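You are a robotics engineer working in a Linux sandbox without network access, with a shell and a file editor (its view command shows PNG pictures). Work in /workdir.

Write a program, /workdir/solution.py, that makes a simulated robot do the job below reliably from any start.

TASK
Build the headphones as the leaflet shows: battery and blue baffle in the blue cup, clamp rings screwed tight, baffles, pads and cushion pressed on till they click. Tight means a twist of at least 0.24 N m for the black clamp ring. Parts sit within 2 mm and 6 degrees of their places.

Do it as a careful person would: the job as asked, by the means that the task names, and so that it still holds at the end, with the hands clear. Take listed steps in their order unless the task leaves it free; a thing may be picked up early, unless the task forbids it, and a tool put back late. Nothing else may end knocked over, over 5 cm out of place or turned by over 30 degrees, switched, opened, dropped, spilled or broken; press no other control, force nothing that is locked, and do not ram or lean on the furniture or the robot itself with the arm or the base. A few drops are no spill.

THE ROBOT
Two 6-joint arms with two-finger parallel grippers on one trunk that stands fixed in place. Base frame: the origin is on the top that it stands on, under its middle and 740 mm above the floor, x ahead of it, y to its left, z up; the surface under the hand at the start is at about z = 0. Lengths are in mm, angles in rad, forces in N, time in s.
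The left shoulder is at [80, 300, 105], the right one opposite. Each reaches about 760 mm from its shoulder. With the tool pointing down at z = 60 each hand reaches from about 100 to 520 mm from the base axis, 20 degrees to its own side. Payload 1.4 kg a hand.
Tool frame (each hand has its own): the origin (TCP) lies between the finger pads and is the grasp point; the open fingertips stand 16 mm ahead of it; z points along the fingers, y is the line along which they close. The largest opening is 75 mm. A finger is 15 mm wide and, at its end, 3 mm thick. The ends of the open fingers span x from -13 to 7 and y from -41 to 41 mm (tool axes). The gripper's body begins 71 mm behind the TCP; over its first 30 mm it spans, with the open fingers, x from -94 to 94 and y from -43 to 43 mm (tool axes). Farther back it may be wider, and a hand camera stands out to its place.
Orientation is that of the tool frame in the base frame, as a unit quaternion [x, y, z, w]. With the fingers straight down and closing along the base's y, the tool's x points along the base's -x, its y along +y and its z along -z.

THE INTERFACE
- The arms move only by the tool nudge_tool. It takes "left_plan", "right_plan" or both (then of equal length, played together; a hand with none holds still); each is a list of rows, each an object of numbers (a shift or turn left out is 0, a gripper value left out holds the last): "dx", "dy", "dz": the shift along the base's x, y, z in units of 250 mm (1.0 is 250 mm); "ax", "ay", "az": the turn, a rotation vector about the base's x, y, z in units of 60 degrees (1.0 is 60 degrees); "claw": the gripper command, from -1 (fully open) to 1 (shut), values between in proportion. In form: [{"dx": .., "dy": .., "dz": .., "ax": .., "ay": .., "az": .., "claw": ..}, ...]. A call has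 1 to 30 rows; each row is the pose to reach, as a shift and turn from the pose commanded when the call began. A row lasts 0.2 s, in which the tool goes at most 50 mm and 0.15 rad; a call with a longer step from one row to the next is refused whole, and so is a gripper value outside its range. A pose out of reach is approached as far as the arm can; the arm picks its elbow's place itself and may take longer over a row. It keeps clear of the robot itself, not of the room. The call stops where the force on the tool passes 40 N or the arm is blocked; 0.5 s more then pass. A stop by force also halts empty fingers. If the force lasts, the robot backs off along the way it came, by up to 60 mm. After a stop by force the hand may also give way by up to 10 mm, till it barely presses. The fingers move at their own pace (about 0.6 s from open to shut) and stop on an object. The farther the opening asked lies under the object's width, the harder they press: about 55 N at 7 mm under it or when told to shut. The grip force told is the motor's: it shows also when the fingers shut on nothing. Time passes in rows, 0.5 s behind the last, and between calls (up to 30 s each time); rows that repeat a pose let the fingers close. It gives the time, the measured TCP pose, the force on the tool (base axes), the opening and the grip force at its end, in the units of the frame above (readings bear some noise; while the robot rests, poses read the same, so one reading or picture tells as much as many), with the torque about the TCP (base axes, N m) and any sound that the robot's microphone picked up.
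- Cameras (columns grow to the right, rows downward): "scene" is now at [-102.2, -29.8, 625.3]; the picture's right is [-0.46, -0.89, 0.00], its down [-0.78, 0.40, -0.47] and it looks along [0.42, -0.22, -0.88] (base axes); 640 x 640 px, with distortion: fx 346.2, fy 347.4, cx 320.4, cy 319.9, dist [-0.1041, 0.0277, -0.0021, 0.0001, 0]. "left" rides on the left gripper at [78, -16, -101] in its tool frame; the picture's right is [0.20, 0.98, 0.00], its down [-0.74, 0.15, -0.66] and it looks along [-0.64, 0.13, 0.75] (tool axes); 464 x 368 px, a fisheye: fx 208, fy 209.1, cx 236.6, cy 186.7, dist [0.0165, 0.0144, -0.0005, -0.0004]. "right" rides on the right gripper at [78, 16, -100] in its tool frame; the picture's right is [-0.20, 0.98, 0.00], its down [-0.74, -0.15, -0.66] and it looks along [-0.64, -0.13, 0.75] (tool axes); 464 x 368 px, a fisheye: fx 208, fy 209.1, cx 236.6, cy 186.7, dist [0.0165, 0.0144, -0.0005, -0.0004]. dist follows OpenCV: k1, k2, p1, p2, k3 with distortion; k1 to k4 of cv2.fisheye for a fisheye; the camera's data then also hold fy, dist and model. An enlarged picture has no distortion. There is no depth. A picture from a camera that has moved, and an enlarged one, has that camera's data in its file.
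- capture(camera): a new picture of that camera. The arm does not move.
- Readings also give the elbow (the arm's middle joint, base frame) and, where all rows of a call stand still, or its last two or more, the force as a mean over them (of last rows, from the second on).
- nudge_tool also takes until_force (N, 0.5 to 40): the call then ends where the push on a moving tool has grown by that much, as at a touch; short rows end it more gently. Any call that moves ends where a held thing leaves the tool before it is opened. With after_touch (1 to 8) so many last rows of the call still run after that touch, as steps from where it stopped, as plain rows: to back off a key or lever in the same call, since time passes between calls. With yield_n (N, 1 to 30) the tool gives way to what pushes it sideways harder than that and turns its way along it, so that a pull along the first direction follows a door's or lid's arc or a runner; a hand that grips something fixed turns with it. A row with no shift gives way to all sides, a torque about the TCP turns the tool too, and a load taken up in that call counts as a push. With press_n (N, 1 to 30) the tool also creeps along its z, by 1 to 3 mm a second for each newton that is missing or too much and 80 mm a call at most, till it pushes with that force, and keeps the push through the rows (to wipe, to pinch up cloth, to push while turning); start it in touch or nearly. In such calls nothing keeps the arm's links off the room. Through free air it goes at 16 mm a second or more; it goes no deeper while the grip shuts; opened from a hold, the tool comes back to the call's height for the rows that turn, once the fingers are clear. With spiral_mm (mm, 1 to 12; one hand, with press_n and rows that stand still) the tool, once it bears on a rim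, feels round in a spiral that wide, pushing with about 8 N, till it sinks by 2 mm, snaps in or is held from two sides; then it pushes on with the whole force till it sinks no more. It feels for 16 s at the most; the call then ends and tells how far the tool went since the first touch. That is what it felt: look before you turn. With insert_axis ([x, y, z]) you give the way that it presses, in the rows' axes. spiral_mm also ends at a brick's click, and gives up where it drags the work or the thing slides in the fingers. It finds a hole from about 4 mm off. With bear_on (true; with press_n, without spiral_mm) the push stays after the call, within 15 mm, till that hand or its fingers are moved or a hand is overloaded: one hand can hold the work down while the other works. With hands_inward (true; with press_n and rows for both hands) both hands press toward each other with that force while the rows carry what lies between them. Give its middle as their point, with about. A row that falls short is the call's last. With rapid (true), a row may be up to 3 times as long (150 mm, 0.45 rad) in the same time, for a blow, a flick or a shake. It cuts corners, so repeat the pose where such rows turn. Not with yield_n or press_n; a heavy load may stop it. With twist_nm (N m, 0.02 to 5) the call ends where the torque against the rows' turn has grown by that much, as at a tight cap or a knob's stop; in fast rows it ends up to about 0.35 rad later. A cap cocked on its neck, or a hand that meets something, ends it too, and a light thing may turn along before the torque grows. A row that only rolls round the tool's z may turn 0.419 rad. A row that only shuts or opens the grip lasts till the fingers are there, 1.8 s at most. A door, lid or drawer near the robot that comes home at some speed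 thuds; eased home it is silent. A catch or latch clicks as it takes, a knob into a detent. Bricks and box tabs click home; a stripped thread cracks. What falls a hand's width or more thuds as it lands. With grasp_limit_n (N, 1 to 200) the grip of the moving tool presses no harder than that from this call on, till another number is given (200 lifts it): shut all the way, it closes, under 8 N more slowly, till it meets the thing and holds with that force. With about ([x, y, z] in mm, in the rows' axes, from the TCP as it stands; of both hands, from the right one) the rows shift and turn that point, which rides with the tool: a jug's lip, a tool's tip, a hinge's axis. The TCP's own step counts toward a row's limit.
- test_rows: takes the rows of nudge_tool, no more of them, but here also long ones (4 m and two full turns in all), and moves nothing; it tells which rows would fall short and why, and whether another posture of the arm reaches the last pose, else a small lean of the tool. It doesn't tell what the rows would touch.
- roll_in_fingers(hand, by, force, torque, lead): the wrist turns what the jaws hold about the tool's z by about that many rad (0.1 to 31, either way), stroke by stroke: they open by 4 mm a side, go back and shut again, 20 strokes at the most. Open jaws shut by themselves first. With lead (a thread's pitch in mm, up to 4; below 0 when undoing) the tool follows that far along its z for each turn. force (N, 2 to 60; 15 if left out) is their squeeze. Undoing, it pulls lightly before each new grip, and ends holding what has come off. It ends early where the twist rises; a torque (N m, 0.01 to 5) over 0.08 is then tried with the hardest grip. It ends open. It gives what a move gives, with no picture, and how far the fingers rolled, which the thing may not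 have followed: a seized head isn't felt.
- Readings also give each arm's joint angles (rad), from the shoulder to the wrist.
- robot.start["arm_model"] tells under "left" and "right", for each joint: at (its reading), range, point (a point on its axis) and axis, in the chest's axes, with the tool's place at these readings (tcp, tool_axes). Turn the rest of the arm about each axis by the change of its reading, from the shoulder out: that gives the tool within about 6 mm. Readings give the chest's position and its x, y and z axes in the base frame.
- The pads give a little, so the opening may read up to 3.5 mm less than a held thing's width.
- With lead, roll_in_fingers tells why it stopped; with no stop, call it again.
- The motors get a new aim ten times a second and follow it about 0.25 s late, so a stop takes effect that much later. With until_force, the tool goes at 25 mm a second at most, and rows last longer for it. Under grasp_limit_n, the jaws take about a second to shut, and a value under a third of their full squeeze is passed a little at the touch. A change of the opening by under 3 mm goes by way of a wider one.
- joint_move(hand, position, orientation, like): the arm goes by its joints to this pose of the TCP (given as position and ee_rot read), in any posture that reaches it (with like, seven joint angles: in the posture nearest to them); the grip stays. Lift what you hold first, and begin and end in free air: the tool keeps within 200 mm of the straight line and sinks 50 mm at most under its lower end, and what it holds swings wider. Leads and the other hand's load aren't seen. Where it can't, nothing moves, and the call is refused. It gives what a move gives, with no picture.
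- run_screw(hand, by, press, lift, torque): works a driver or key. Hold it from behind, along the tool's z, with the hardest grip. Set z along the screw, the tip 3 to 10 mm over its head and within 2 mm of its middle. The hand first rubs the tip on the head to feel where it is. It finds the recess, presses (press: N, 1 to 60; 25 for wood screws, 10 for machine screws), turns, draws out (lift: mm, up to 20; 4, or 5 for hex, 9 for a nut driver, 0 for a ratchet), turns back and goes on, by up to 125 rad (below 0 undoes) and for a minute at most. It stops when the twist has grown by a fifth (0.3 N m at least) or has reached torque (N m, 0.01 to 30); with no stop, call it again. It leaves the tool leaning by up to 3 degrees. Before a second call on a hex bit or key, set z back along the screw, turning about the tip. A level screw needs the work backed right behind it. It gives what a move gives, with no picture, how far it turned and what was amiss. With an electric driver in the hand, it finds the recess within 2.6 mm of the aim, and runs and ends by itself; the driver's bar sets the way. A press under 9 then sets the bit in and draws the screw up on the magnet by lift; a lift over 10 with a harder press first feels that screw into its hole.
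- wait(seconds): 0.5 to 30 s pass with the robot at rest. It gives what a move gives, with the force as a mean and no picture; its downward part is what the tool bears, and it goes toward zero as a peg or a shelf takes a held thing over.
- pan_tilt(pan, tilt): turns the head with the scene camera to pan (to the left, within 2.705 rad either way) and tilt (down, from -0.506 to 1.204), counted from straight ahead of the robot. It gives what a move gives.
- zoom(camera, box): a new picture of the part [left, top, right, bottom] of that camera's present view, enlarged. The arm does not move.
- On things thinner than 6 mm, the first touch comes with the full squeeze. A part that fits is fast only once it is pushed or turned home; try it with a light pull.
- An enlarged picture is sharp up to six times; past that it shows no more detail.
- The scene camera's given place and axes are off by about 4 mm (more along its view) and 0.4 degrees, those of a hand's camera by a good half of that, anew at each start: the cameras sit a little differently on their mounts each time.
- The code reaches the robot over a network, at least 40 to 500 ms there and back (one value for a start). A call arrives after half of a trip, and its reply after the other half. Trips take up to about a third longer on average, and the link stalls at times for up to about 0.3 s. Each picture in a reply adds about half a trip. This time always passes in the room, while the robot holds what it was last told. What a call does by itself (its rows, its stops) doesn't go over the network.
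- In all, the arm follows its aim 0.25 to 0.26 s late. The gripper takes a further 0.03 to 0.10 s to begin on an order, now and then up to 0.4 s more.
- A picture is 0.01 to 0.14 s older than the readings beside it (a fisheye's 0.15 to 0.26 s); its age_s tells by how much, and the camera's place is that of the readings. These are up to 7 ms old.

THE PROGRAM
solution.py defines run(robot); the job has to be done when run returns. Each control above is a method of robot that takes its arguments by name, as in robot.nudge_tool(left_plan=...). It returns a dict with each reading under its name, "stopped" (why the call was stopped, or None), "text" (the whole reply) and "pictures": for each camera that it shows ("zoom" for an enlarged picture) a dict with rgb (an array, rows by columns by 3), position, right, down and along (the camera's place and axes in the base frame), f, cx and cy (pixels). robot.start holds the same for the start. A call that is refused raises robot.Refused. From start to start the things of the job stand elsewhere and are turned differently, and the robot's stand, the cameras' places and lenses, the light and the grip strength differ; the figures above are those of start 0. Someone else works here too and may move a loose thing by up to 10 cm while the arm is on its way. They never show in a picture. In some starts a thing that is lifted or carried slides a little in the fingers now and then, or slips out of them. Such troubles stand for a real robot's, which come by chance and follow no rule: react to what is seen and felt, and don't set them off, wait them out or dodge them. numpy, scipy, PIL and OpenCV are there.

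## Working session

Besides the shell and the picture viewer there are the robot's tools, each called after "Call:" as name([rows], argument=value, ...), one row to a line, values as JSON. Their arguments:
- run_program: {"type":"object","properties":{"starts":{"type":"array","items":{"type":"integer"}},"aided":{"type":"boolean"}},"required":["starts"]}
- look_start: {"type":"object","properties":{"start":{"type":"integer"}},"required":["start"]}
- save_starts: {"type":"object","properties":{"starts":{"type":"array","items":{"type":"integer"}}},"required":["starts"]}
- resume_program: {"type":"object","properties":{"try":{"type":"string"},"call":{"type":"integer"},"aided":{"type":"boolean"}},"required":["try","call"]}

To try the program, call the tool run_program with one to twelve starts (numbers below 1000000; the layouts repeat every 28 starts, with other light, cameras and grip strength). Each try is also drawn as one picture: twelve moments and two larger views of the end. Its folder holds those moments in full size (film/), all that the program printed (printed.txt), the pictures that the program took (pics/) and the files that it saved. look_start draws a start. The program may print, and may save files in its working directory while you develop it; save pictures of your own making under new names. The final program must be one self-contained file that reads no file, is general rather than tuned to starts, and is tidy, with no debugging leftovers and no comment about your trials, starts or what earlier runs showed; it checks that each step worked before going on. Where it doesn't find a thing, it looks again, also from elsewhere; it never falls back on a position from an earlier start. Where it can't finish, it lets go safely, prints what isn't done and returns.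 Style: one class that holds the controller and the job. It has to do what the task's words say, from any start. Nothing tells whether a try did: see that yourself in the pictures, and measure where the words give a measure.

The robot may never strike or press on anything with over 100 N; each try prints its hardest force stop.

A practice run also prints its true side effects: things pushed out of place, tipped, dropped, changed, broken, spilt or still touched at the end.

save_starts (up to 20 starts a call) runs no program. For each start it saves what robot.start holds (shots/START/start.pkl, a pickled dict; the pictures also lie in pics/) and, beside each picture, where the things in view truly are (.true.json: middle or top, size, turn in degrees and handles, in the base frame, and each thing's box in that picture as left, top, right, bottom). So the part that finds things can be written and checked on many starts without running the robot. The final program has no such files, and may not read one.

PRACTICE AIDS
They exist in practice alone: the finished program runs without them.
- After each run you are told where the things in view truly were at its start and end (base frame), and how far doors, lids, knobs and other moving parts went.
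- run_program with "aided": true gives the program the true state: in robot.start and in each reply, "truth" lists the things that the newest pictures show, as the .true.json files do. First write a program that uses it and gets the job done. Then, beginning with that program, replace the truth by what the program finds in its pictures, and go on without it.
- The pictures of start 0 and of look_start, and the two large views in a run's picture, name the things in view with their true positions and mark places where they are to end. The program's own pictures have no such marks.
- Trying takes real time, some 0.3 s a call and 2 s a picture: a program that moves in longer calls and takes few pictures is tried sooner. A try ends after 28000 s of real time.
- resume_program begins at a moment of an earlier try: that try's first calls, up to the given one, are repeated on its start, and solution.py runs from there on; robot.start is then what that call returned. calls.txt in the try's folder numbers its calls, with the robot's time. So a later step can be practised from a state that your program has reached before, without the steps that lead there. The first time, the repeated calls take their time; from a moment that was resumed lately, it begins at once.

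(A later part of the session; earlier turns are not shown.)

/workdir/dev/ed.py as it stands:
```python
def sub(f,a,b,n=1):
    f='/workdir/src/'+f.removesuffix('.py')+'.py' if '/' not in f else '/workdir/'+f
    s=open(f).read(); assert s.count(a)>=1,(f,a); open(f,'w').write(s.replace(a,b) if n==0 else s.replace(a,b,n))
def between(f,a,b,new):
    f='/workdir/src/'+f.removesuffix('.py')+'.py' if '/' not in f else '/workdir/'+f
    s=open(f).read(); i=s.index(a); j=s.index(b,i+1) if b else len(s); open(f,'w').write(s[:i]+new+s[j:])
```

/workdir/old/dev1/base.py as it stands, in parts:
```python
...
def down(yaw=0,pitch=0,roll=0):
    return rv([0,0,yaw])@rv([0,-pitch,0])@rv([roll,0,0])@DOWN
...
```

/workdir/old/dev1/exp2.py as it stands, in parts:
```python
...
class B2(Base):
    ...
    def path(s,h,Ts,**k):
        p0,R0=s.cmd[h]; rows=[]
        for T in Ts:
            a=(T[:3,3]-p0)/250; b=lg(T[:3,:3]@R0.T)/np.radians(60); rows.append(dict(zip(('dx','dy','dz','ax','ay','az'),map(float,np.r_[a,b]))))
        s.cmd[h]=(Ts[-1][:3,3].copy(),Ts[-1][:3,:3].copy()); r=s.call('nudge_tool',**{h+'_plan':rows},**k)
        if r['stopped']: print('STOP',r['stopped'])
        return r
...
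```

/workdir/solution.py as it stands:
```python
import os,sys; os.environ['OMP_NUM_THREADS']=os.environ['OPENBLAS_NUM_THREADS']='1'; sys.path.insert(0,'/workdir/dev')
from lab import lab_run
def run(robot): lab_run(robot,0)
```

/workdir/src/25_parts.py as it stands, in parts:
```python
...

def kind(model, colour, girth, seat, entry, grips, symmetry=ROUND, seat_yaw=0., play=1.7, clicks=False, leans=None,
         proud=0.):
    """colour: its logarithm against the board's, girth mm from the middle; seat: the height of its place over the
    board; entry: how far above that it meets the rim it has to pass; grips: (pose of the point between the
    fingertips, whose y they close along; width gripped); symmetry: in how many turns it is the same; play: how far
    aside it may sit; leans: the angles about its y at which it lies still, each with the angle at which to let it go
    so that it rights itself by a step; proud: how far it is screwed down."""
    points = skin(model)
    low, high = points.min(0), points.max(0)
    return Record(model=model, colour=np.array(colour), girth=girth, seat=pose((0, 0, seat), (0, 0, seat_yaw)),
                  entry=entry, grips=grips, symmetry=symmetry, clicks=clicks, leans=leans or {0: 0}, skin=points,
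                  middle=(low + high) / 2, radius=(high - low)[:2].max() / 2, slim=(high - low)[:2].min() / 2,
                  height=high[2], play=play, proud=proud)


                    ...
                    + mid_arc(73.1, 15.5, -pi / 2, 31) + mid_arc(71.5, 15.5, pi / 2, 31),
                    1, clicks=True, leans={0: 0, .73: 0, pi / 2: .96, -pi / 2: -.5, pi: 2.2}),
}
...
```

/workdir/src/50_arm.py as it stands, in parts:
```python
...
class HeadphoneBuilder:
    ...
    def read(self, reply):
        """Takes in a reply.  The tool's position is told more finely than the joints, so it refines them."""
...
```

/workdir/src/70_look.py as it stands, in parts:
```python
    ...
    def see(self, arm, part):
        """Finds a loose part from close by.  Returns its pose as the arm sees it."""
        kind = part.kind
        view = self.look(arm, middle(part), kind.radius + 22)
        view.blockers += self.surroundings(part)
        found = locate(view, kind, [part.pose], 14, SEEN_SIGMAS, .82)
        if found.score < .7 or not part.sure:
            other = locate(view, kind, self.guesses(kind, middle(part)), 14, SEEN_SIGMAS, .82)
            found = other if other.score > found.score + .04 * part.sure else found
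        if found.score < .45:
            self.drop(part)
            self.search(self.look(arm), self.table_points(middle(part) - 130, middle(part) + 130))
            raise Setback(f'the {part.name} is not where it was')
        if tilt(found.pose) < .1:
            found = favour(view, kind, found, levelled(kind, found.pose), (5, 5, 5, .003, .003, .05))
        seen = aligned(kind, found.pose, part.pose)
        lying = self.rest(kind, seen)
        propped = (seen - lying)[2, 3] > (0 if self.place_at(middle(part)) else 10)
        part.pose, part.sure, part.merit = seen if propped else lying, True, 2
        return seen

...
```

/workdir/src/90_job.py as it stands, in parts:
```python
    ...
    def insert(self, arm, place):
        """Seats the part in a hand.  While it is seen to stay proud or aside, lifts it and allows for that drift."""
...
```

```bash
cd /workdir; cp old/src_043/30_vision.py /tmp/v.py; diff /tmp/v.py src/30_vision.py | head -50; cp /tmp/v.py src/30_vision.py; cat src/50_arm.py src/60_plan.py
```

```text
204,206c204,211
<     angles = np.arange(12) * pi / 6
<     inner, outer = (points[:, None] + radius * np.c_[np.cos(angles), np.sin(angles), 0 * angles]
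<                     for radius in (kind.girth, kind.radius * 1.1 + 6))
---
>     def circle(radius):
>         angles = np.arange(12) * pi / 6
>         return points[:, None] + radius * np.c_[np.cos(angles), np.sin(angles), 0 * angles]
> 
>     def colours(circles):
>         return np.log(sample(view.rgb, project(view, circles)) + 12)
> 
>     outer = circle(kind.radius * 1.1 + 6)
208c213
<     step = np.log(sample(view.rgb, project(view, inner)) + 12) - np.log(sample(view.rgb, project(view, outer)) + 12)
---
>     step = colours(circle(kind.girth)) - colours(outer)
210a216,219
>     if kind is KINDS['module']:             # its can may glare white, but both its ends are green
>         step = colours(circle(16) - [0, 0, 5]) - np.median(colours(outer), 1)[:, None]
>         green = step[..., 1] - step[..., ::2].max(-1)
>         likeness = np.maximum(likeness, np.minimum(np.minimum(green[:, :6], green[:, 6:]).max(1) / .07, .85))
# ---------------------------------------------------------------- the controller and the job

Setback = RuntimeError                                      # a step didn't work; it is tried anew from a fresh look
TROUBLES = Setback, ValueError, IndexError                  # the latter where a picture shows too little to reckon with

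# An arm's error is: joint offsets (6), a shift of its base (3), and a local rest at the tool (6).
ARM_SIGMAS = [.015] * 3 + [.065] * 3 + [7, 7, 4] + [.7] * 3 + [.003] * 3
SEEN_SIGMAS = 5, 5, 4, .06, .06, .15                        # how well a loose part's pose is known before a close look


class HeadphoneBuilder:
    def __init__(self, robot):
        self.robot = robot
        self.readings = robot.start
        self.error = np.zeros(33)           # of both arms, then the frame's shift and turn between its blocks
        self.doubt = np.zeros((33, 33))     # the covariance of these
        self.arms = [self.make_arm('left', 1, slice(0, 15)), self.make_arm('right', -1, slice(15, 30))]
        self.read(robot.start)
        self.board = None                   # where the frame's middle was first seen
        self.leaflet = None
        self.loose = []                     # the parts found that aren't built in yet
        self.models = dict(BARE)            # the shape of each place with what it holds
        self.steps = list(STEPS)            # what is left to do
        self.clicked = True                 # False while a click is waited for
        self.shunned = []                   # (arm, tool pose) and (None, stopover) not to be tried again in this step

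    def make_arm(self, name, side, span):
        start = self.robot.start
        chain = make_chain(start['arm_model'][name], np.array(start['chest position']))
        lens = start['pictures'][name]
        tie = np.eye(15)                    # the base shift makes up for most of what the offsets do to the tool
        tie[6:9, :6] = -forward(chain, chain.at, True)[1][:3]
        self.doubt[span, span] = tie @ spread(*ARM_SIGMAS) @ tie.T
        return Record(name=name, side=side, span=span, chain=chain, lens=lens, aim=None, adrift=True, q=None, home=None,
                      mount=inv(self.read_pose(name)) @ camera_pose(lens), lead=np.zeros(6), opening=75.,
                      part=None, held=None, width=None, fingers=.6, calibrated=False)

    # ------------------------------------------------------------ readings

    def read_pose(self, name):
        turn = Rotation.from_quat(self.readings[name + '_ee_rot']).as_rotvec()
        return pose(self.readings[name + '_position'], turn)

    def read(self, reply):
        """Takes in a reply.  The tool's position is told more finely than the joints, so it refines them."""
        self.readings = reply
        for arm in self.arms:
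            q = np.array(reply[arm.name + '_joint angles'])[JOINTS]
            here, slope = forward(arm.chain, q, True)
            arm.q = q + np.linalg.pinv(slope[:3]) @ (reply[arm.name + '_position'] - here[:3, 3])
            arm.opening = reply[arm.name + '_grip_width']

    def call(self, control, **arguments):
        try:
            reply = getattr(self.robot, control)(**arguments)
        except self.robot.Refused as refusal:
            raise Setback(f'{control} was refused: {refusal}')
        if 'left_position' in reply:
            self.read(reply)
        heard = str(reply.get('heard'))
        if 'snap' in heard or 'pop' in heard:
            self.clicked = heard.rfind('snap') > heard.rfind('pop')
        return reply

    def tool(self, arm, q=None, error=None):
        """True pose of the tool at joint readings."""
        q, error = arm.q if q is None else q, (self.error if error is None else error)[arm.span]
        return pose(error[6:9]) @ forward(arm.chain, q + error[:6]) @ pose(error[9:12], error[12:])

    def joints(self, arm, T, near=None):
        """Joint readings at which the tool truly has the poses T, and the room left to the joints' limits."""
        error = self.error[arm.span]
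        T = pose(-error[6:9]) @ T @ inv(pose(error[9:12], error[12:]))
        q, room = inverse(arm.chain, T, None if near is None else near + error[:6])
        q = q - error[:6]
        return q, np.minimum(room, np.minimum(q - arm.chain.limits[:, 0], arm.chain.limits[:, 1] - q).min(-1))

    def frame_pose(self, error=None):
        x, y, angle = (self.error if error is None else error)[30:]
        return self.board @ pose((x, y, 0), (0, 0, angle))

    def place_pose(self, place):
        return self.frame_pose() @ PLACES[place]

    def place_at(self, point):
        return next((place for place in PLACES if norm((point - self.place_pose(place)[:3, 3])[:2]) < 35), None)

    # ------------------------------------------------------------ motion

    def rows(self, arm, poses):
        steps = change(arm.aim, poses)
        for last, turn in zip(steps[:-1, 3:], steps[1:, 3:]):
            if norm(turn - last) > pi:      # past half a turn, keep going the same way round
                turn -= 2 * pi * unit(turn)
        steps /= [250] * 3 + [pi / 3] * 3
        return [dict(zip(('dx', 'dy', 'dz', 'ax', 'ay', 'az'), step.tolist())) for step in steps]

    def shift(self, arm, step):
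        """Moves by a step from the commanded pose, even where that isn't known."""
        rows = [dict(zip(('dx', 'dy', 'dz'), (np.array(step) * k / 5 / 250).tolist())) for k in range(1, 6)]
        self.call('nudge_tool', **{arm.name + '_plan': rows})
        arm.adrift = True

    def anchor(self, arm):
        """Makes the commanded pose known again, where the arm is; only in free air.  An arm that is too near to
        the robot or too far out for that first moves toward the middle of its range."""
        for tries_left in range(4, -1, -1):
            T = forward(arm.chain, arm.q)
            try:
                self.call('joint_move', hand=arm.name, position=T[:3, 3].tolist(),
                          orientation=Rotation.from_matrix(T[:3, :3]).as_quat().tolist())
                arm.aim, arm.adrift = T, False
                return
            except Setback:
                if not tries_left:
                    raise
                out = T[:2, 3] - arm.chain.base
                self.shift(arm, (*unit(out) * np.sign(250 - norm(out)) * 14, 6))

    def command(self, arm, commands, **options):
        """Plays joint commands, one to a row.  Tells whether a twist ended them; any other stop is a setback."""
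        poses = []
        for T in forward(arm.chain, np.clip(commands, *(arm.chain.limits + [.004, -.004]).T)):
            last = poses[-1] if poses else arm.aim
            step = change(last, T)
            count = int(max(norm(step[:3]) / 48, norm(step[3:]) / .145)) + 1
            poses += [moved(last, step * (k + 1) / count) for k in range(count)]
        while poses:
            turned = norm(change(arm.aim, np.array(poses[:30]))[:, 3:], axis=1)
            count = int(np.cumprod(turned < 2.9).sum())
            rows = self.rows(arm, np.array(poses[:count]))
            reply = self.call('nudge_tool', **{arm.name + '_plan': rows}, **options)
            arm.aim, poses = poses[count - 1], poses[count:]
            if reply['stopped'] or any('out of reach' in key for key in reply):
                arm.aim = forward(arm.chain, arm.q)
                if 'torque grew' in str(reply['stopped']):
                    return True
                arm.adrift = True
                raise Setback(f'the {arm.name} arm stopped short: {reply["stopped"] or "out of reach"}')
        return False

    def follow(self, arm, path, push=0., **options):
        """Takes the joints along a path, allowing for how they yield while the tool presses down with push N."""
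        commands, arm.lead = led(arm.q, arm.lead, path)
        return self.command(arm, commands - push * forward(arm.chain, path, True)[1][:, 2] / STIFFNESS, **options)

    def trace(self, arm, poses):
        """Joint path from here through tool poses."""
        path = [arm.q]
        for T in poses:
            path.append(self.joints(arm, T, path[-1])[0])
        return np.array(path[1:])

    def glide(self, arm, T, speed):
        """Moves straight, at speed mm a row and slower at the end."""
        start = self.tool(arm)
        step = change(start, T)
        count = int(norm(step * LEVER) / speed * 1.5) + 1
        shares = np.sin(np.arange(1, count + 1) / count * pi / 2)
        self.follow(arm, self.trace(arm, [moved(start, step * share) for share in shares]))

    def settle(self, arm, T, tolerance=1.):
        """Creeps on to a tool pose if the fingertips aren't within tolerance of their place."""
        for _ in range(2):
            if norm((carry(self.tool(arm), TIP) - carry(T, TIP)) * [1, 1, .6]) > tolerance:
                self.follow(arm, self.trace(arm, [T, T]))

    def relax(self, arm):
        """Stops pressing."""
        arm.lead = np.zeros(6)
        self.command(arm, np.array([arm.q] * 2))

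    def wiggle(self, arm, T, top, bottom):
        """Sinks slowly from top to bottom mm over a tool pose while the soft wrist circles, less so at the end.
        That shakes off much of the joints' friction, and lets a part find its way past a rim."""
        heights = np.arange(top, bottom, -.3)
        angles, radii = np.arange(len(heights)) * 2 * pi / 5, np.interp(heights - bottom, (1, 3, 3.5, 5), (0, 1, 1, 2.2))
        path = self.trace(arm, [pose((0, 0, z)) @ T for z in heights])
        levers = norm(forward(arm.chain, path[0], True)[1][:2, 3:5], axis=0)
        arm.lead = np.clip((path[-1] - path[0]) / .002, -1, 1) * [1, 1, 1, 0, 0, 1]
        path[:, 3:5] += np.c_[np.cos(angles), np.sin(angles)] * radii[:, None] / levers
        self.command(arm, path + arm.lead * SLACK * .4)

    def jaws(self, arm, opening, force=200):
        """Moves the fingers alone."""
        self.call('nudge_tool', **{arm.name + '_plan': [{'claw': claw(opening)}]}, grasp_limit_n=force)


    # ------------------------------------------------------------ planning

    def fixed(self):
        """Shapes and poses of the board's fixtures and of the frame with what it holds."""
        things = [(FIXTURES, self.board)] + [(self.models[place], self.place_pose(place)) for place in PLACES]
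        return things + [(POCKET, self.place_pose(place)) for place in TINT]

    def obstacles(self, but=None):
        return self.fixed() + [(part.kind.model, part.pose) for part in self.loose if part is not but]

    def clearance(self, points, but=None):
        """Least distances of sets of points from the table and the board, and from the things on them."""
        ground = np.minimum(points[..., 2], distances(GROUND, carry(inv(self.board), points))[0]).min(-1)
        gaps = np.full(points.shape[:-1], 20.)
        low = points[..., 2] < 100
        for model, T in self.obstacles(but):
            local = carry(inv(T), points[low])
            near = norm(local[:, :2], axis=1) < model.reach + 20
            gap = np.full(len(local), 20.)
            gap[near] = distances(model, local[near]).min(0)
            gaps[low] = np.minimum(gaps[low], gap)
        return ground, gaps.min(-1)

    def posts(self, but=None):
        """Rows of x, y, top and radius of upright cylinders round everything that stands on the board or the table."""
        posts = [np.c_[carry(T, model.cylinders[:, [0, 1, 3]]), model.cylinders[:, 2]] for model, T in self.fixed()]
        for part in self.loose:
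            if part is not but:
                points, at = carry(part.pose, part.kind.skin), middle(part)[:2]
                posts.append([*at, points[:, 2].max(), norm(points[:, :2] - at, axis=1).max()])
        return np.vstack(posts)

    def lack(self, points, but=None, margin=12):
        """How much higher points would have to be to pass over everything."""
        posts, points = self.posts(but), points[points[..., 2] < 110]
        over = norm(points[:, None, :2] - posts[:, :2], axis=-1) < posts[:, 3] + margin
        return np.max(np.maximum((over * posts[:, 2]).max(1), BOARD_TOP + 4) + margin - points[:, 2], initial=-99)

    def leeway(self, arm, q, opening):
        """How much room an arm has at joint angles: its hand to the leaflet and the sides of the room; and the least
        of the other gaps: of its links to those, of its hand to the robot, and to the other arm at its home."""
        links, other = skeleton(arm.chain, q), self.arms[arm.side > 0]
        tool = self.tool(arm, q)
        of_hand, of_links = (np.min([distances(model, carry(inv(T), points)).min(0).min(-1) for model, T in
                                     ((ROOM, self.board), (LEAFLET, self.leaflet))], 0)
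                             for points in (carry(tool, hand_points(opening)), links))
        whole = np.concatenate([carry(tool, HAND_BODY), links], -2)
        gaps = [of_links - 45, nearest(whole, self.body(other, other.home)) - 45, self.own_gap(arm, q, opening) + 7,
                self.own_gap(arm, q + self.error[arm.span][:6], opening) + 15]
        return np.array([of_hand, np.min(gaps, 0)])

    def own_gap(self, arm, q, opening):
        """The gap between a hand and the trunk or the two lowest links of its arm, less what the robot keeps."""
        balls = (HAND_BALLS[:, :3] + np.outer(HAND_BALLS[:, 4], [0, 1 - opening / 75, 0])) * [1, -arm.side, 1]
        balls = carry(forward(arm.chain, q), balls)
        to_links = norm(balls[..., None, :] - skeleton(arm.chain, q)[..., None, :12, :], axis=-1).min(-1) - 37
        return (np.minimum(distances(TRUNK, balls).min(0), to_links) - HAND_BALLS[:, 3]).min(-1)

    def body(self, arm, q):
        """Points on an arm and its hand."""
        return np.vstack([skeleton(arm.chain, q), carry(self.tool(arm, q), HAND_BODY)])

    def strain(self, arm, poses, opening, but=None, snug=0, rise=RISE):
        """How awkward tool poses are to take, coming from rise mm higher.  From HOPELESS on, they won't do.
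        snug is by how much the hand may come nearer to things than usual."""
        q, room = self.joints(arm, poses)
        raised, room_above = self.joints(arm, backed_off(poses, rise), q)
        room = np.minimum(room, room_above + .025)
        cost = np.full(room.shape, np.inf)
        ok = (room > .045 - .0075 * snug) & ~self.is_shunned(arm, poses)
        if ok.any():
            poses, q, room = poses[ok], q[ok], room[ok]
            ground, gap = self.clearance(carry(poses, hand_points(opening)), but)
            leeway = self.leeway(arm, np.array([q, raised[ok]]), opening).min((0, 1))
            out = norm(poses[:, :2, 3] - arm.chain.base, axis=-1)
            hits = np.max([.5 - ground, 1.2 - gap, (8 - leeway) / 2], 0) - snug
            terms = [(6 - gap) / (4 if snug else 2), (60 - leeway) / 25, (20 - leeway) / 6, (.25 - room) / .15,
                     (.11 - room) / .03, (out - 380) / 80, tilt(poses @ pose(turn=(pi, 0, 0))) / .4, abs(q[:, 5]) / 2.5,
                     (.2 - gap) * 3]
            cost[ok] = np.square(np.maximum(terms, 0)).sum(0) + (hits > 0) * (HOPELESS + 10 * hits)
        return cost

    def is_shunned(self, arm, poses):
        gaps = [norm(change(T, poses) * LEVER, axis=-1) for other, T in self.shunned if other is arm]
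        return np.min(gaps, 0) < 10 if gaps else np.zeros(poses.shape[:-2], bool)

    def grips(self, kind, start, but, extreme=False):
        """For each arm and grip that can take a part at start: the tool's poses on it, and how awkward each is.  In
        extreme grips the open fingers may be canted or stand to one side; the part then follows them as they shut."""
        pitches, found = np.arange(-12, 13) / 10 if extreme else np.arange(-4, 5) / 5, []
        turns = symmetries(kind, 1 + extreme)
        for arm, (grip, width), (cant, aside) in product(self.arms, kind.grips, SKEWS if extreme else SKEWS[:1]):
            if tilt(start @ grip) < 1.1:
                holds = np.array([turns @ grip_pose(grip, pitch) for pitch in pitches])
                opening = min(width + 10 + 2 * abs(aside), 75)
                skew = pose(TIP + [0, np.sign(aside) * (opening - width - 10) / 2, 0], (cant, 0, 0)) @ pose(-TIP)
                costs = self.strain(arm, start @ holds @ skew, opening, but) + 30 * abs(cant) + abs(aside) / 4
                ok = costs.min(1) < HOPELESS
                if ok.any():
                    found.append(Record(arm=arm, grip=grip, width=width, opening=opening, skew=skew, start=start,
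                                        holds=holds[ok], costs=costs[ok], pitches=pitches[ok]))
        return found

    def options(self, grips, goal, but):
        """The ways in which some grips can set their part down at goal, best first.  Pitching the hand toward its
        camera spoils the view."""
        found = []
        for way in grips:
            if tilt(goal @ way.grip) < 1.15:
                places = self.strain(way.arm, goal @ way.holds, way.width + 3, but, .7).min(1)
                costs = way.costs + (places + (way.pitches.clip(0) / .25) ** 2)[:, None]
                ok = costs < HOPELESS
                found += [Record(arm=way.arm, hold=hold, skew=way.skew, width=way.width, opening=way.opening, rise=RISE,
                                 pose=way.start @ hold, pick=pick, cost=cost)
                          for hold, pick, cost in zip(way.holds[ok] @ way.skew, way.costs[ok], costs[ok])]
        return sorted(found, key=lambda option: option.cost)

    def rest(self, kind, T):
        """A pose raised or lowered until the part lies on the board or the table, or at its height in a cup."""
        points = carry(T, kind.skin)
        over = distances(GROUND, carry(inv(self.board), points) * [1, 1, 0] - [0, 0, 6]) < 0
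        ground = (over * (BOARD_TOP + GROUND.cylinders[:, 3:])).max(0)
        seat = kind.seat[2, 3] * (self.place_at(carry(T, kind.middle)) in TINT)
        return pose((0, 0, seat + (ground - points[:, 2]).max())) @ T

    def free_spots(self, part):
        """Points of the board with room for a part and the fingers round it, the nearest to the part first."""
        spots = carry(self.board, np.array([(x, y, 0) for x in range(-120, 120, 20) for y in range(-340, 341, 20)]))
        posts = self.posts(part)
        room = (norm(spots[:, None, :2] - posts[:, :2], axis=-1) - posts[:, 3]).min(1)
        spots = spots[room > min(part.kind.radius + 22, np.sort(room)[-12])]
        return spots[norm(spots - part.pose[:3, 3], axis=1).argsort()]

    def stopover(self, part, goal):
        """The best pose on the board to which one grip can bring a part, for another to take it on toward its goal:
        one in which it rights itself by a step; failing that, just as it lies now."""
        kind, found = part.kind, [Record(cost=np.inf, pose=None, options=[])]
        spots = self.free_spots(part)
        spots = spots[np.linspace(0, len(spots) - 1, 14).astype(int)]
        lean = nearest_lean(kind, part.pose)[0]
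        righted = pose(turn=(0, kind.leans[lean], 0))
        fallen = pose(turn=(0, nearest_lean(kind, righted)[0], 0))
        for extreme, (before, after) in product((False, True), ((righted, fallen), (part.pose, part.pose))):
            grips = self.grips(kind, part.pose, part, extreme)
            angles = np.arange(1 if kind.symmetry == ROUND and before is righted else 8) * pi / 4
            for spot, angle in product(spots, angles):
                T, lying = (self.rest(kind, pose(spot) @ yaw(angle) @ pose(-carry(turn, kind.middle)) @ turn)
                            for turn in (before, after))
                first = [] if self.is_shunned(None, T) else self.options(grips, pose((0, 0, 1.5)) @ T, part)
                again = self.grips(kind, lying, part) if first else []
                costs = [option.cost for option in self.options(again, goal, part)]
                costs += [30 + way.costs.min() for way in again if lean]
                if costs:
                    cost = first[0].cost + min(costs) + norm(spot - part.pose[:3, 3]) / 300
                    found.append(Record(cost=cost, pose=T, options=first))
            if len(found) > 1:
                break
        return min(found, key=lambda stop: stop.cost)

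    def ways(self, part, goal):
        """The grips to take on a part, best first, and the stopover that they lead to (None: they lead to its goal).
        A part that lies askew or awkwardly is rather laid flat in a handy spot first, for a surer grip."""
        options = self.options(self.grips(part.kind, part.pose, part), goal, part)
        askew = nearest_lean(part.kind, part.pose)[1] > .15
        cost = options[0].cost + 10 * askew if options else np.inf
        if cost > 7:
            stop = self.stopover(part, goal)
            if stop.cost + 3 < cost:
                return stop.options, stop.pose
        return options, None

    def route(self, arm, goal, pull, aside, roll):
        """Joint path up, across over everything and down to the joint angles goal.  Its middle is drawn toward the
        arm's base by pull mm and away from the arm's side of the room by aside mm, and the hand's ends swing by roll mm."""
        ends = np.array([arm.q, goal])
        body = hand_points(max(arm.opening, 40))
        if arm.part:
            body = np.vstack([body, carry(arm.held, arm.part.kind.skin[::len(arm.part.kind.skin) // 80 + 1])])
        tips = self.tool(arm, ends)
        tops, raised_tips = ends, tips.copy()
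        for _ in range(2):
            between = self.tool(arm, np.linspace(*tops, 20))
            length = norm(change(between[:-1], between[1:]) * LEVER * [1, 1, 1, 2, 2, 2], axis=1).sum()
            shares = np.linspace(0, 1, int((length + 2 * norm([pull, aside, 2 * roll])) / 28) + 2)
            shares = (shares + (1 - np.cos(shares * pi)) / 2)[:, None] / 2
            across = tops[0] + shares * (tops[1] - tops[0]) + np.sin(shares * pi) * [0, 0, 0, 0, 0, roll] / LEVER
            level = self.tool(arm, across)
            detour = pull * unit(level[:, :2, 3] - arm.chain.base) + [0, aside * arm.side]
            level[:, :2, 3] -= detour * np.sin(shares * pi)
            level[:, 2, 3] = tips[:, 2, 3].min()
            height = level[0, 2, 3] + self.lack(carry(level, body), arm.part)
            raised_tips[:, 2, 3] = np.maximum(tips[:, 2, 3], height)
            level[:, 2, 3] = raised_tips[0, 2, 3] + shares[:, 0] * np.diff(raised_tips[:, 2, 3])
            across, room = self.joints(arm, level, across)
            if room.min() < -.3:
                return None
            across = np.clip(across, *(arm.chain.limits + [.02, -.02]).T)
            tops = across[[0, -1]]
        up, down = (np.linspace(a, b, 2 + int(rise / 20))[1:] for a, b, rise in
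                    zip((arm.q, tops[1]), (tops[0], goal), (raised_tips - tips)[:, 2, 3]))
        return np.vstack([up, across[1:], down])

    def routes(self, arm, goal):
        """Joint paths to the joint angles goal: those as roomy as their ends, then those with a narrow passage."""
        narrow = []
        for path in (self.route(arm, goal, *detour) for detour in DETOURS):
            if path is not None:
                hand, rest = self.leeway(arm, path, arm.opening)
                if hand.min() > min(26, hand[0], hand[-1]) - 6:
                    if rest.min() > min(26, *rest[:3], *rest[-3:]) - 6:
                        yield path
                    elif rest.min() > 8:
                        narrow.append(Record(path=path, room=rest.min()))
        yield from (route.path for route in sorted(narrow, key=lambda route: -route.room))

    def objection(self, arm, path):
        """What the robot says against following a joint path, if anything."""
        poses = forward(arm.chain, led(arm.q, arm.lead, path)[0])
        text = self.call('test_rows', **{arm.name + '_plan': self.rows(arm, poses)})['text']
        return text if 'fall short' in text else ''

    def plan(self, arm, T, then):
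        """A joint path to a tool pose, from which the pose then is in reach, or None if there is no clear one."""
        goal, room = self.joints(arm, T)
        last = [goal, self.joints(arm, then, goal)[0]]
        for _, path in zip(range(8 * (room > 0)), self.routes(arm, goal)):
            objection = self.objection(arm, np.vstack([path[:-1:len(path) // 20 + 1], last]))
            if not objection:
                return path
            if 'no clear posture' in objection:
                break
        return None

    def travel(self, choices):
        """Goes over the first of some choices (of an arm, a pose for it and its fingers' opening) to which there is a
        way, as far above it as that choice's rise, and returns it."""
        for _, choice in zip(range(25), (choice for choice in choices if not self.is_shunned(choice.arm, choice.pose))):
            arm = choice.arm
            self.park(self.arms[arm.side > 0])
            if not arm.part and abs(arm.opening - choice.opening) > 3:
                self.jaws(arm, choice.opening)
            path = self.plan(arm, backed_off(choice.pose, choice.rise), choice.pose)
            self.shunned.append((arm, choice.pose))
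            if path is not None:
                self.follow(arm, path)
                self.shunned.pop()
                return choice
        raise Setback('no way for the arm to get there')

    def ranked(self, arm, poses, costs, rise=0):
        return [Record(arm=arm, pose=poses[k], cost=costs[k], rise=rise, opening=75)
                for k in costs.argsort() if costs[k] < HOPELESS]

    def make_homes(self):
        """Chooses where each arm waits: as far out to its side as the room allows."""
        for arm in self.arms:
            angle = arm.side * np.arcsin(np.clip(arm.side * self.board[1, 3] + 130, -30, 230) / 230)
            T = pose((*arm.chain.base, 110), (0, 0, angle)) @ pose((230, 0, 0)) @ grip_pose(np.eye(4), 0)
            arm.home = self.joints(arm, T)[0]

    def park(self, arm):
        T = self.tool(arm, arm.home)
        if norm(change(self.tool(arm), T) * LEVER) > 30:
            path = self.plan(arm, T, T)
            if path is None:
                raise Setback(f'no way back for the {arm.name} arm')
            self.follow(arm, path)

    def hover(self, arms, point, distances=(65,), roll=0.):
        """Brings one of some arms to where its camera sees a point well, its wrist rolled by about roll."""
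        poses = np.array([pose(point) @ yaw(k * pi / 8) @ grip_pose(np.eye(4), pitch) @ pose((0, 0, -distance))
                          for distance in distances for pitch in np.arange(-3, 4) / 4 for k in range(16)])
        choices = []
        for arm in arms:
            costs = self.strain(arm, pose((0, 0, -20)) @ poses, 75, rise=20) + norm(poses[:, :3, 3] - point, axis=1) / 40
            costs += np.square((self.joints(arm, poses)[0][:, 5] - roll) / (.4 if roll else 2))
            choices += self.ranked(arm, poses, costs)
        return self.travel(sorted(choices, key=lambda choice: choice.cost)).arm
```

```bash
cd /workdir; cat src/10_math.py src/20_shape.py src/40_kin.py; cat dev/endchk.py
```

```text
"""Builds the headphones of the leaflet with two arms, guided by the head camera and the hand cameras.

Every part is described by a few solids.  Fitting their outlines to a picture gives its pose.  The fixed cups
calibrate the arms, so all motion is planned in true poses.  Lengths are in mm, angles in rad.
"""
from itertools import product
from types import SimpleNamespace as Record

import cv2
import numpy as np
from numpy import pi
from numpy.linalg import inv, norm
from scipy.spatial.transform import Rotation


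# ---------------------------------------------------------------- poses

def pose(shift=(0, 0, 0), turn=(0, 0, 0)):
    """4x4 pose from a shift and a rotation vector."""
    T = np.eye(4)
    T[:3, :3] = cv2.Rodrigues(np.array(turn, float))[0]
    T[:3, 3] = shift
    return T


def axes_pose(origin, axes):
    """4x4 pose from an origin and three nearly orthogonal axes."""
    u, _, v = np.linalg.svd(np.array(axes, float).T)
    T = pose(origin)
    T[:3, :3] = u @ v
    return T


def twist(T):
    """Shift and rotation vector of poses, as six numbers each."""
    sine = (T[..., [2, 0, 1], [1, 2, 0]] - T[..., [1, 2, 0], [2, 0, 1]]) / 2
    cosine = (T[..., 0, 0] + T[..., 1, 1] + T[..., 2, 2] - 1) / 2
    return np.concatenate([T[..., :3, 3], unit(sine) * np.arctan2(norm(sine, axis=-1), cosine)[..., None]], -1)


def change(old, new):
    """Shift and turn, in the base's axes, that take one pose to another."""
    step = twist(new @ inv(old))
    step[..., :3] = new[..., :3, 3] - old[..., :3, 3]
    return step


def moved(T, step):
    """The pose after such a shift and turn."""
    return pose(T[:3, 3] + step[:3], step[3:]) @ pose(-T[:3, 3]) @ T


def yaw(angle):
    return pose(turn=(0, 0, angle))


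def tilt(T):
    """Angle of the z axes of poses from upright."""
    return np.arccos(np.clip(T[..., 2, 2], -1, 1))


def carry(T, points):
    """Points moved by a pose (or by each of several poses)."""
    return points @ np.swapaxes(T[..., :3, :3], -1, -2) + (T[:3, 3] if T.ndim == 2 else T[..., None, :3, 3])


def unit(v):
    return v / (norm(v, axis=-1, keepdims=True) + 1e-12)


def dot(a, b):
    return (a * b).sum(-1)


def nearest(a, b):
    """Least distance between two sets of points (or between each pair of such sets)."""
    squares = dot(a, a)[..., None] + dot(b, b)[..., None, :] - 2 * a @ np.swapaxes(b, -1, -2)
    return np.sqrt(abs(squares.min((-1, -2))))


def grid(low, high):
    """Level points, 4 mm apart, between two corners."""
    return np.mgrid[low[0]:high[0]:4., low[1]:high[1]:4., 0:1].reshape(3, -1).T


def spread(*sigmas):
    """Covariance of independent errors."""
    return np.diag(np.square(np.array(sigmas, float)))


# ---------------------------------------------------------------- shapes

ALL, TOP, OUTER, INNER_TOP, OUTER_TOP = (0, 0, 0), (0, 0, 1), (1, 0, 0), (-1, 0, 1), (1, 0, 1)


def block(x, y, z, tint=(0, 0, 0), edges=ALL, rho=0.):
    """A solid box with its edges rounded by rho.  edges names the faces whose edges show (None: no edge does)."""
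    return Record(round=False, at=(0, 0), box=np.array([x, y, z], float), tint=tint, rho=rho, edges=edges)


def hoop(r, z, tint=(0, 0, 0), edges=ALL, rho=0., span=pi, at=(0, 0)):
    """A solid ring (a disc if r is one number), or an arc of +-span of one, round the upright axis through at."""
    r = r if np.ndim(r) else (-r, r)
    return Record(round=True, at=at, box=np.array([r, (-span, span), z], float), tint=tint, rho=rho, edges=edges)


def edge_samples(solid, edges, pitch):
    """Rows of (point, tangent, the two face normals, rounding) along those edges of a solid."""
    middle, half = solid.box.mean(1), np.diff(solid.box)[:, 0] / 2
    scale = np.array([1, solid.box[0, 1] if solid.round else 1, 1])
    closed = solid.round and half[1] >= pi
    core = np.maximum(half - solid.rho / scale * [1, not closed, 1], 0)
    for along in [1] if closed else range(3):
        a, b = [k for k in range(3) if k != along]
        count = int(np.ceil(2 * core[along] * scale[along] / pitch - .01))
        for sa, sb in (-1, -1), (-1, 1), (1, -1), (1, 1):
            corner = np.zeros(3)
            corner[[a, b]] = sa, sb
            if edges is None or corner @ edges < np.abs(edges).sum():
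                continue
            points = np.tile(middle + corner * core, (count, 1))
            points[:, along] += core[along] * ((2 * np.arange(count) + 1) / max(count, 1) - 1)
            for u, v, z in points:
                if solid.round and u <= 0:
                    continue
                c, s = (np.cos(v), np.sin(v)) if solid.round else (1, 0)
                frame = np.array([[c, s, 0], [-s, c, 0], [0, 0, 1]])
                point = [solid.at[0] + u * c, solid.at[1] + u * s, z] if solid.round else [u, v, z]
                yield np.r_[point, frame[along], sa * frame[a], sb * frame[b], solid.rho]


def bounds(solid):
    """x, y, radius and top of an upright cylinder round a solid."""
    if solid.round:
        return *solid.at, solid.box[0, 1], solid.box[2, 1]
    return *solid.box.mean(1)[:2], norm(np.diff(solid.box)[:2]) / 2, solid.box[2, 1]


def stroke_samples(strokes, z):
    """Outline rows, to and fro, along dark strokes printed at height z, each from x, y to x, y in 0.05 mm."""
    for a, b in np.reshape(strokes, (-1, 2, 2)) / 20:
        for point, tangent in product(np.linspace(a, b, 2 + (norm(b - a) > 2)), (b - a, a - b)):
            yield np.r_[point, z, unit(tangent), 0, unit(np.array(BLACK))]


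def shape(*solids, pitch=3, label=()):
    edges = np.array([row for solid in solids for row in edge_samples(solid, solid.edges, pitch)]).reshape(-1, 13)
    cylinders = np.array([bounds(solid) for solid in solids])
    return Record(solids=solids, edges=edges, tints=np.array([solid.tint for solid in solids], float),
                  cylinders=cylinders, reach=(norm(cylinders[:, :2], axis=1) + cylinders[:, 2]).max(),
                  label=np.reshape(list(label), (-1, 9)))


def skin(model):
    """Points all over the edges of a shape."""
    rows = np.array([row for solid in model.solids for row in edge_samples(solid, ALL, 5)])
    return np.unique(np.vstack([rows[:, :3] + rows[:, 12:] * face for face in (rows[:, 6:9], rows[:, 9:12])]), axis=0)


def shifted(model, shift, with_edges=True):
    """The solids of a shape made of hoops, set elsewhere."""
    return [Record(**{**vars(solid), 'at': tuple((solid.at + shift[:2]).tolist()),
                      'box': solid.box + [[0], [0], [shift[2]]], 'edges': solid.edges if with_edges else None})
            for solid in model.solids]


def distances(model, points):
    """Signed distance of the points from each solid of a shape (first axis: the solids)."""
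    px, py, z = np.moveaxis(points, -1, 0).astype(np.float32)
    out = []
    for solid in model.solids:
        x, y = px - solid.at[0], py - solid.at[1]
        r = np.sqrt(x * x + y * y)
        (mu, mv, mz), (hu, hv, hz) = solid.box.mean(1).tolist(), (np.diff(solid.box)[:, 0] / 2).tolist()
        gaps = [abs((r if solid.round else x) - mu) - hu, abs(z - mz) - hz]
        if not solid.round:
            gaps.append(abs(y - mv) - hv)
        elif hv < pi:
            gaps.append((abs(np.arctan2(y, x)) - hv) * r)
        gaps = np.array(gaps) + np.float32(solid.rho)
        out.append(np.sqrt((np.maximum(gaps, 0) ** 2).sum(0)) + np.minimum(gaps.max(0), 0) - solid.rho)
    return np.array(out)


# ---------------------------------------------------------------- kinematics

JOINTS = [0, 1, 3, 4, 5, 6]                                 # the real ones among the seven angles read
SLACK = np.array([5, 12, 12, 6, 6, 6]) * 1e-3               # how far friction keeps each joint behind its command
STIFFNESS = np.array([90, 90, 90, 10, 10, 10]) * 1e3        # of the joints, in N mm a rad
LEVER = np.array([1, 1, 1, 150, 150, 150])                  # weighs turns against shifts


def make_chain(model, chest):
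    points, axes = np.array(model['point'])[JOINTS] + chest, unit(np.array(model['axis'], float)[JOINTS])
    screws = np.zeros((6, 4, 4))
    screws[:, :3, :3] = np.cross(np.eye(3), axes[:, None])
    screws[:, :3, 3] = np.cross(points, axes)
    return Record(points=points, axes=axes, screws=screws, at=np.array(model['at'])[JOINTS], base=points[0, :2],
                  limits=np.array(model['range'])[JOINTS], tool=axes_pose(model['tcp'] + chest, model['tool_axes']))


def led(q, lead, path):
    """The commands that take the joints from q along a path, each led by as much as friction holds it back; and the
    leads at the end, from -1 to 1."""
    commands = []
    for step, goal in zip(np.diff(path, axis=0, prepend=[q]), path):
        lead = np.clip(lead + step / .0008, -1, 1)
        commands.append(goal + lead * SLACK * .7)
    return np.array(commands), lead


def link_poses(chain, q):
    angles = (np.asarray(q) - chain.at)[..., None, None]
    links = np.eye(4) + np.sin(angles) * chain.screws + (1 - np.cos(angles)) * (chain.screws @ chain.screws)
    for joint in range(1, 6):
        links[..., joint, :, :] = links[..., joint - 1, :, :] @ links[..., joint, :, :]
    return links, dot(links[..., :3, :3], chain.points[:, None]) + links[..., :3, 3]


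def forward(chain, q, jacobian=False):
    """Tool poses at joint angles (one set or many)."""
    links, points = link_poses(chain, q)
    T = links[..., 5, :, :] @ chain.tool
    if not jacobian:
        return T
    axes = dot(links[..., :3, :3], chain.axes[:, None])
    return T, np.swapaxes(np.concatenate([np.cross(axes, T[..., None, :3, 3] - points), axes], -1), -1, -2)


def skeleton(chain, q):
    """Six points along the middle of each of an arm's links, from its base on."""
    points = link_poses(chain, q)[1]
    along = points[..., :-1, None, :] + np.diff(points, axis=-2)[..., None, :] * np.arange(1, 7)[:, None] / 6
    return along.reshape(points.shape[:-2] + (30, 3))


def inverse(chain, T, q=None):
    """Joint angles for tool poses, and how far they stay inside their limits (below 0: out of reach)."""
    rounds = 14 if q is None else 7
    if q is None:
        x, y = np.moveaxis(T[..., :2, 3] - 130 * T[..., :2, 2] - chain.base, -1, 0)
        q = np.zeros(x.shape + (6,)) + [0, .6, 1.2, 1, pi / 2, 0]
        q[..., 0] = np.arctan2(y, x) * np.sign(chain.axes[0, 2])
    for _ in range(rounds):
        here, slope = forward(chain, q, True)
        miss, slope = change(here, T) * LEVER, slope * LEVER[:, None]
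        back = np.swapaxes(slope, -1, -2)
        step = np.linalg.solve(back @ slope + 10 * np.eye(6), back @ miss[..., None])[..., 0]
        q = q + step / np.maximum(1, abs(step).max(-1, keepdims=True) / .6)
    room, short = np.minimum(q - chain.limits[:, 0], chain.limits[:, 1] - q).min(-1), norm(miss, axis=-1)
    return q, np.minimum(room, np.where(short < .5, 1, -.03 - short / 80))


from lab import *
Z={'battery':20,'module':20,'felt':28,'blue baffle':40,'red baffle':40,'driver':43,'grille':49,'ring':47,'pad':53,'cushion':28}
for d in sorted(glob.glob('/workdir/runs/%s_*'%sys.argv[1])):
    if not os.path.exists(d+'/data.pkl'): continue
    D=loadrun(os.path.basename(d)); last={}
    for l in D.log:
        T=l['r'].get('truth') or []; F=[t for t in T if t['name']=='headphone frame']
        if not F: continue
        Fp=pose(F[0]['centre'])@yaw(np.radians(F[0]['yaw']+90))
        for t in T:
            n=kind_of(t)
            if not n: continue
            p=carry(inv(Fp),np.array(t['centre'],float))
            for pl,at in ('blue',(-70,66)),('red',(-70,-66)),('band',(104.3,0)):
                if norm(p[:2]-at)<20: last[n,pl]=(p[:2]-at,t['centre'][2]-Z[n],t['tilt'],(t['yaw']-F[0]['yaw']+90)%180-90)
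    bad=['%s/%s %s dz%d t%d y%d'%(n,pl,v[0].round(1),*v[1:]) for (n,pl),v in last.items() if norm(v[0])>1.9 or v[1] or v[2]>1 or n in('battery','module','cushion') and abs(v[3])>2]
    print(os.path.basename(d),len(last),bad)
```

```bash
cd /workdir; python3 - <<'E'
import sys; sys.path.insert(0,'dev')
from ed import *
sub('25_parts','''clicks=False, leans=None,
         proud=0.):''','''clicks=False, leans=None,
         proud=0., least=.45):''')
sub('25_parts','''proud: how far it is screwed down."""''','''proud: how far it is screwed down; least: the score of a fit from which on it
    is taken to be seen."""''')
sub('25_parts','play=play, proud=proud)','play=play, proud=proud, least=least)')
sub('25_parts','''1, clicks=True, leans={0: 0, .73: 0, pi / 2: .96, -pi / 2: -.5, pi: 2.2}),''','''1, clicks=True, leans={0: 0, .73: 0, pi / 2: .96, -pi / 2: -.5, pi: 2.2}, least=.35),''')
sub('70_look','if found.score < .45:\n            self.drop','if found.score < kind.least:\n            self.drop')
E
dev/mk; python3 -c "import ast;ast.parse(open('/workdir/solution.py').read())"; grep -n "least" src/*.py | head; rm -rf runs/04[0-2]*/pics
```

```text
src/25_parts.py:50:         proud=0., least=.45):
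src/25_parts.py:55:    so that it rights itself by a step; proud: how far it is screwed down; least: the score of a fit from which on it
src/25_parts.py:62:                  height=high[2], play=play, proud=proud, least=least)
src/25_parts.py:131:                    1, clicks=True, leans={0: 0, .73: 0, pi / 2: .96, -pi / 2: -.5, pi: 2.2}, least=.35),
src/60_plan.py:41:        """How much room an arm has at joint angles: its hand to the leaflet and the sides of the room; and the least
src/70_look.py:134:        if found.score < kind.least:
```

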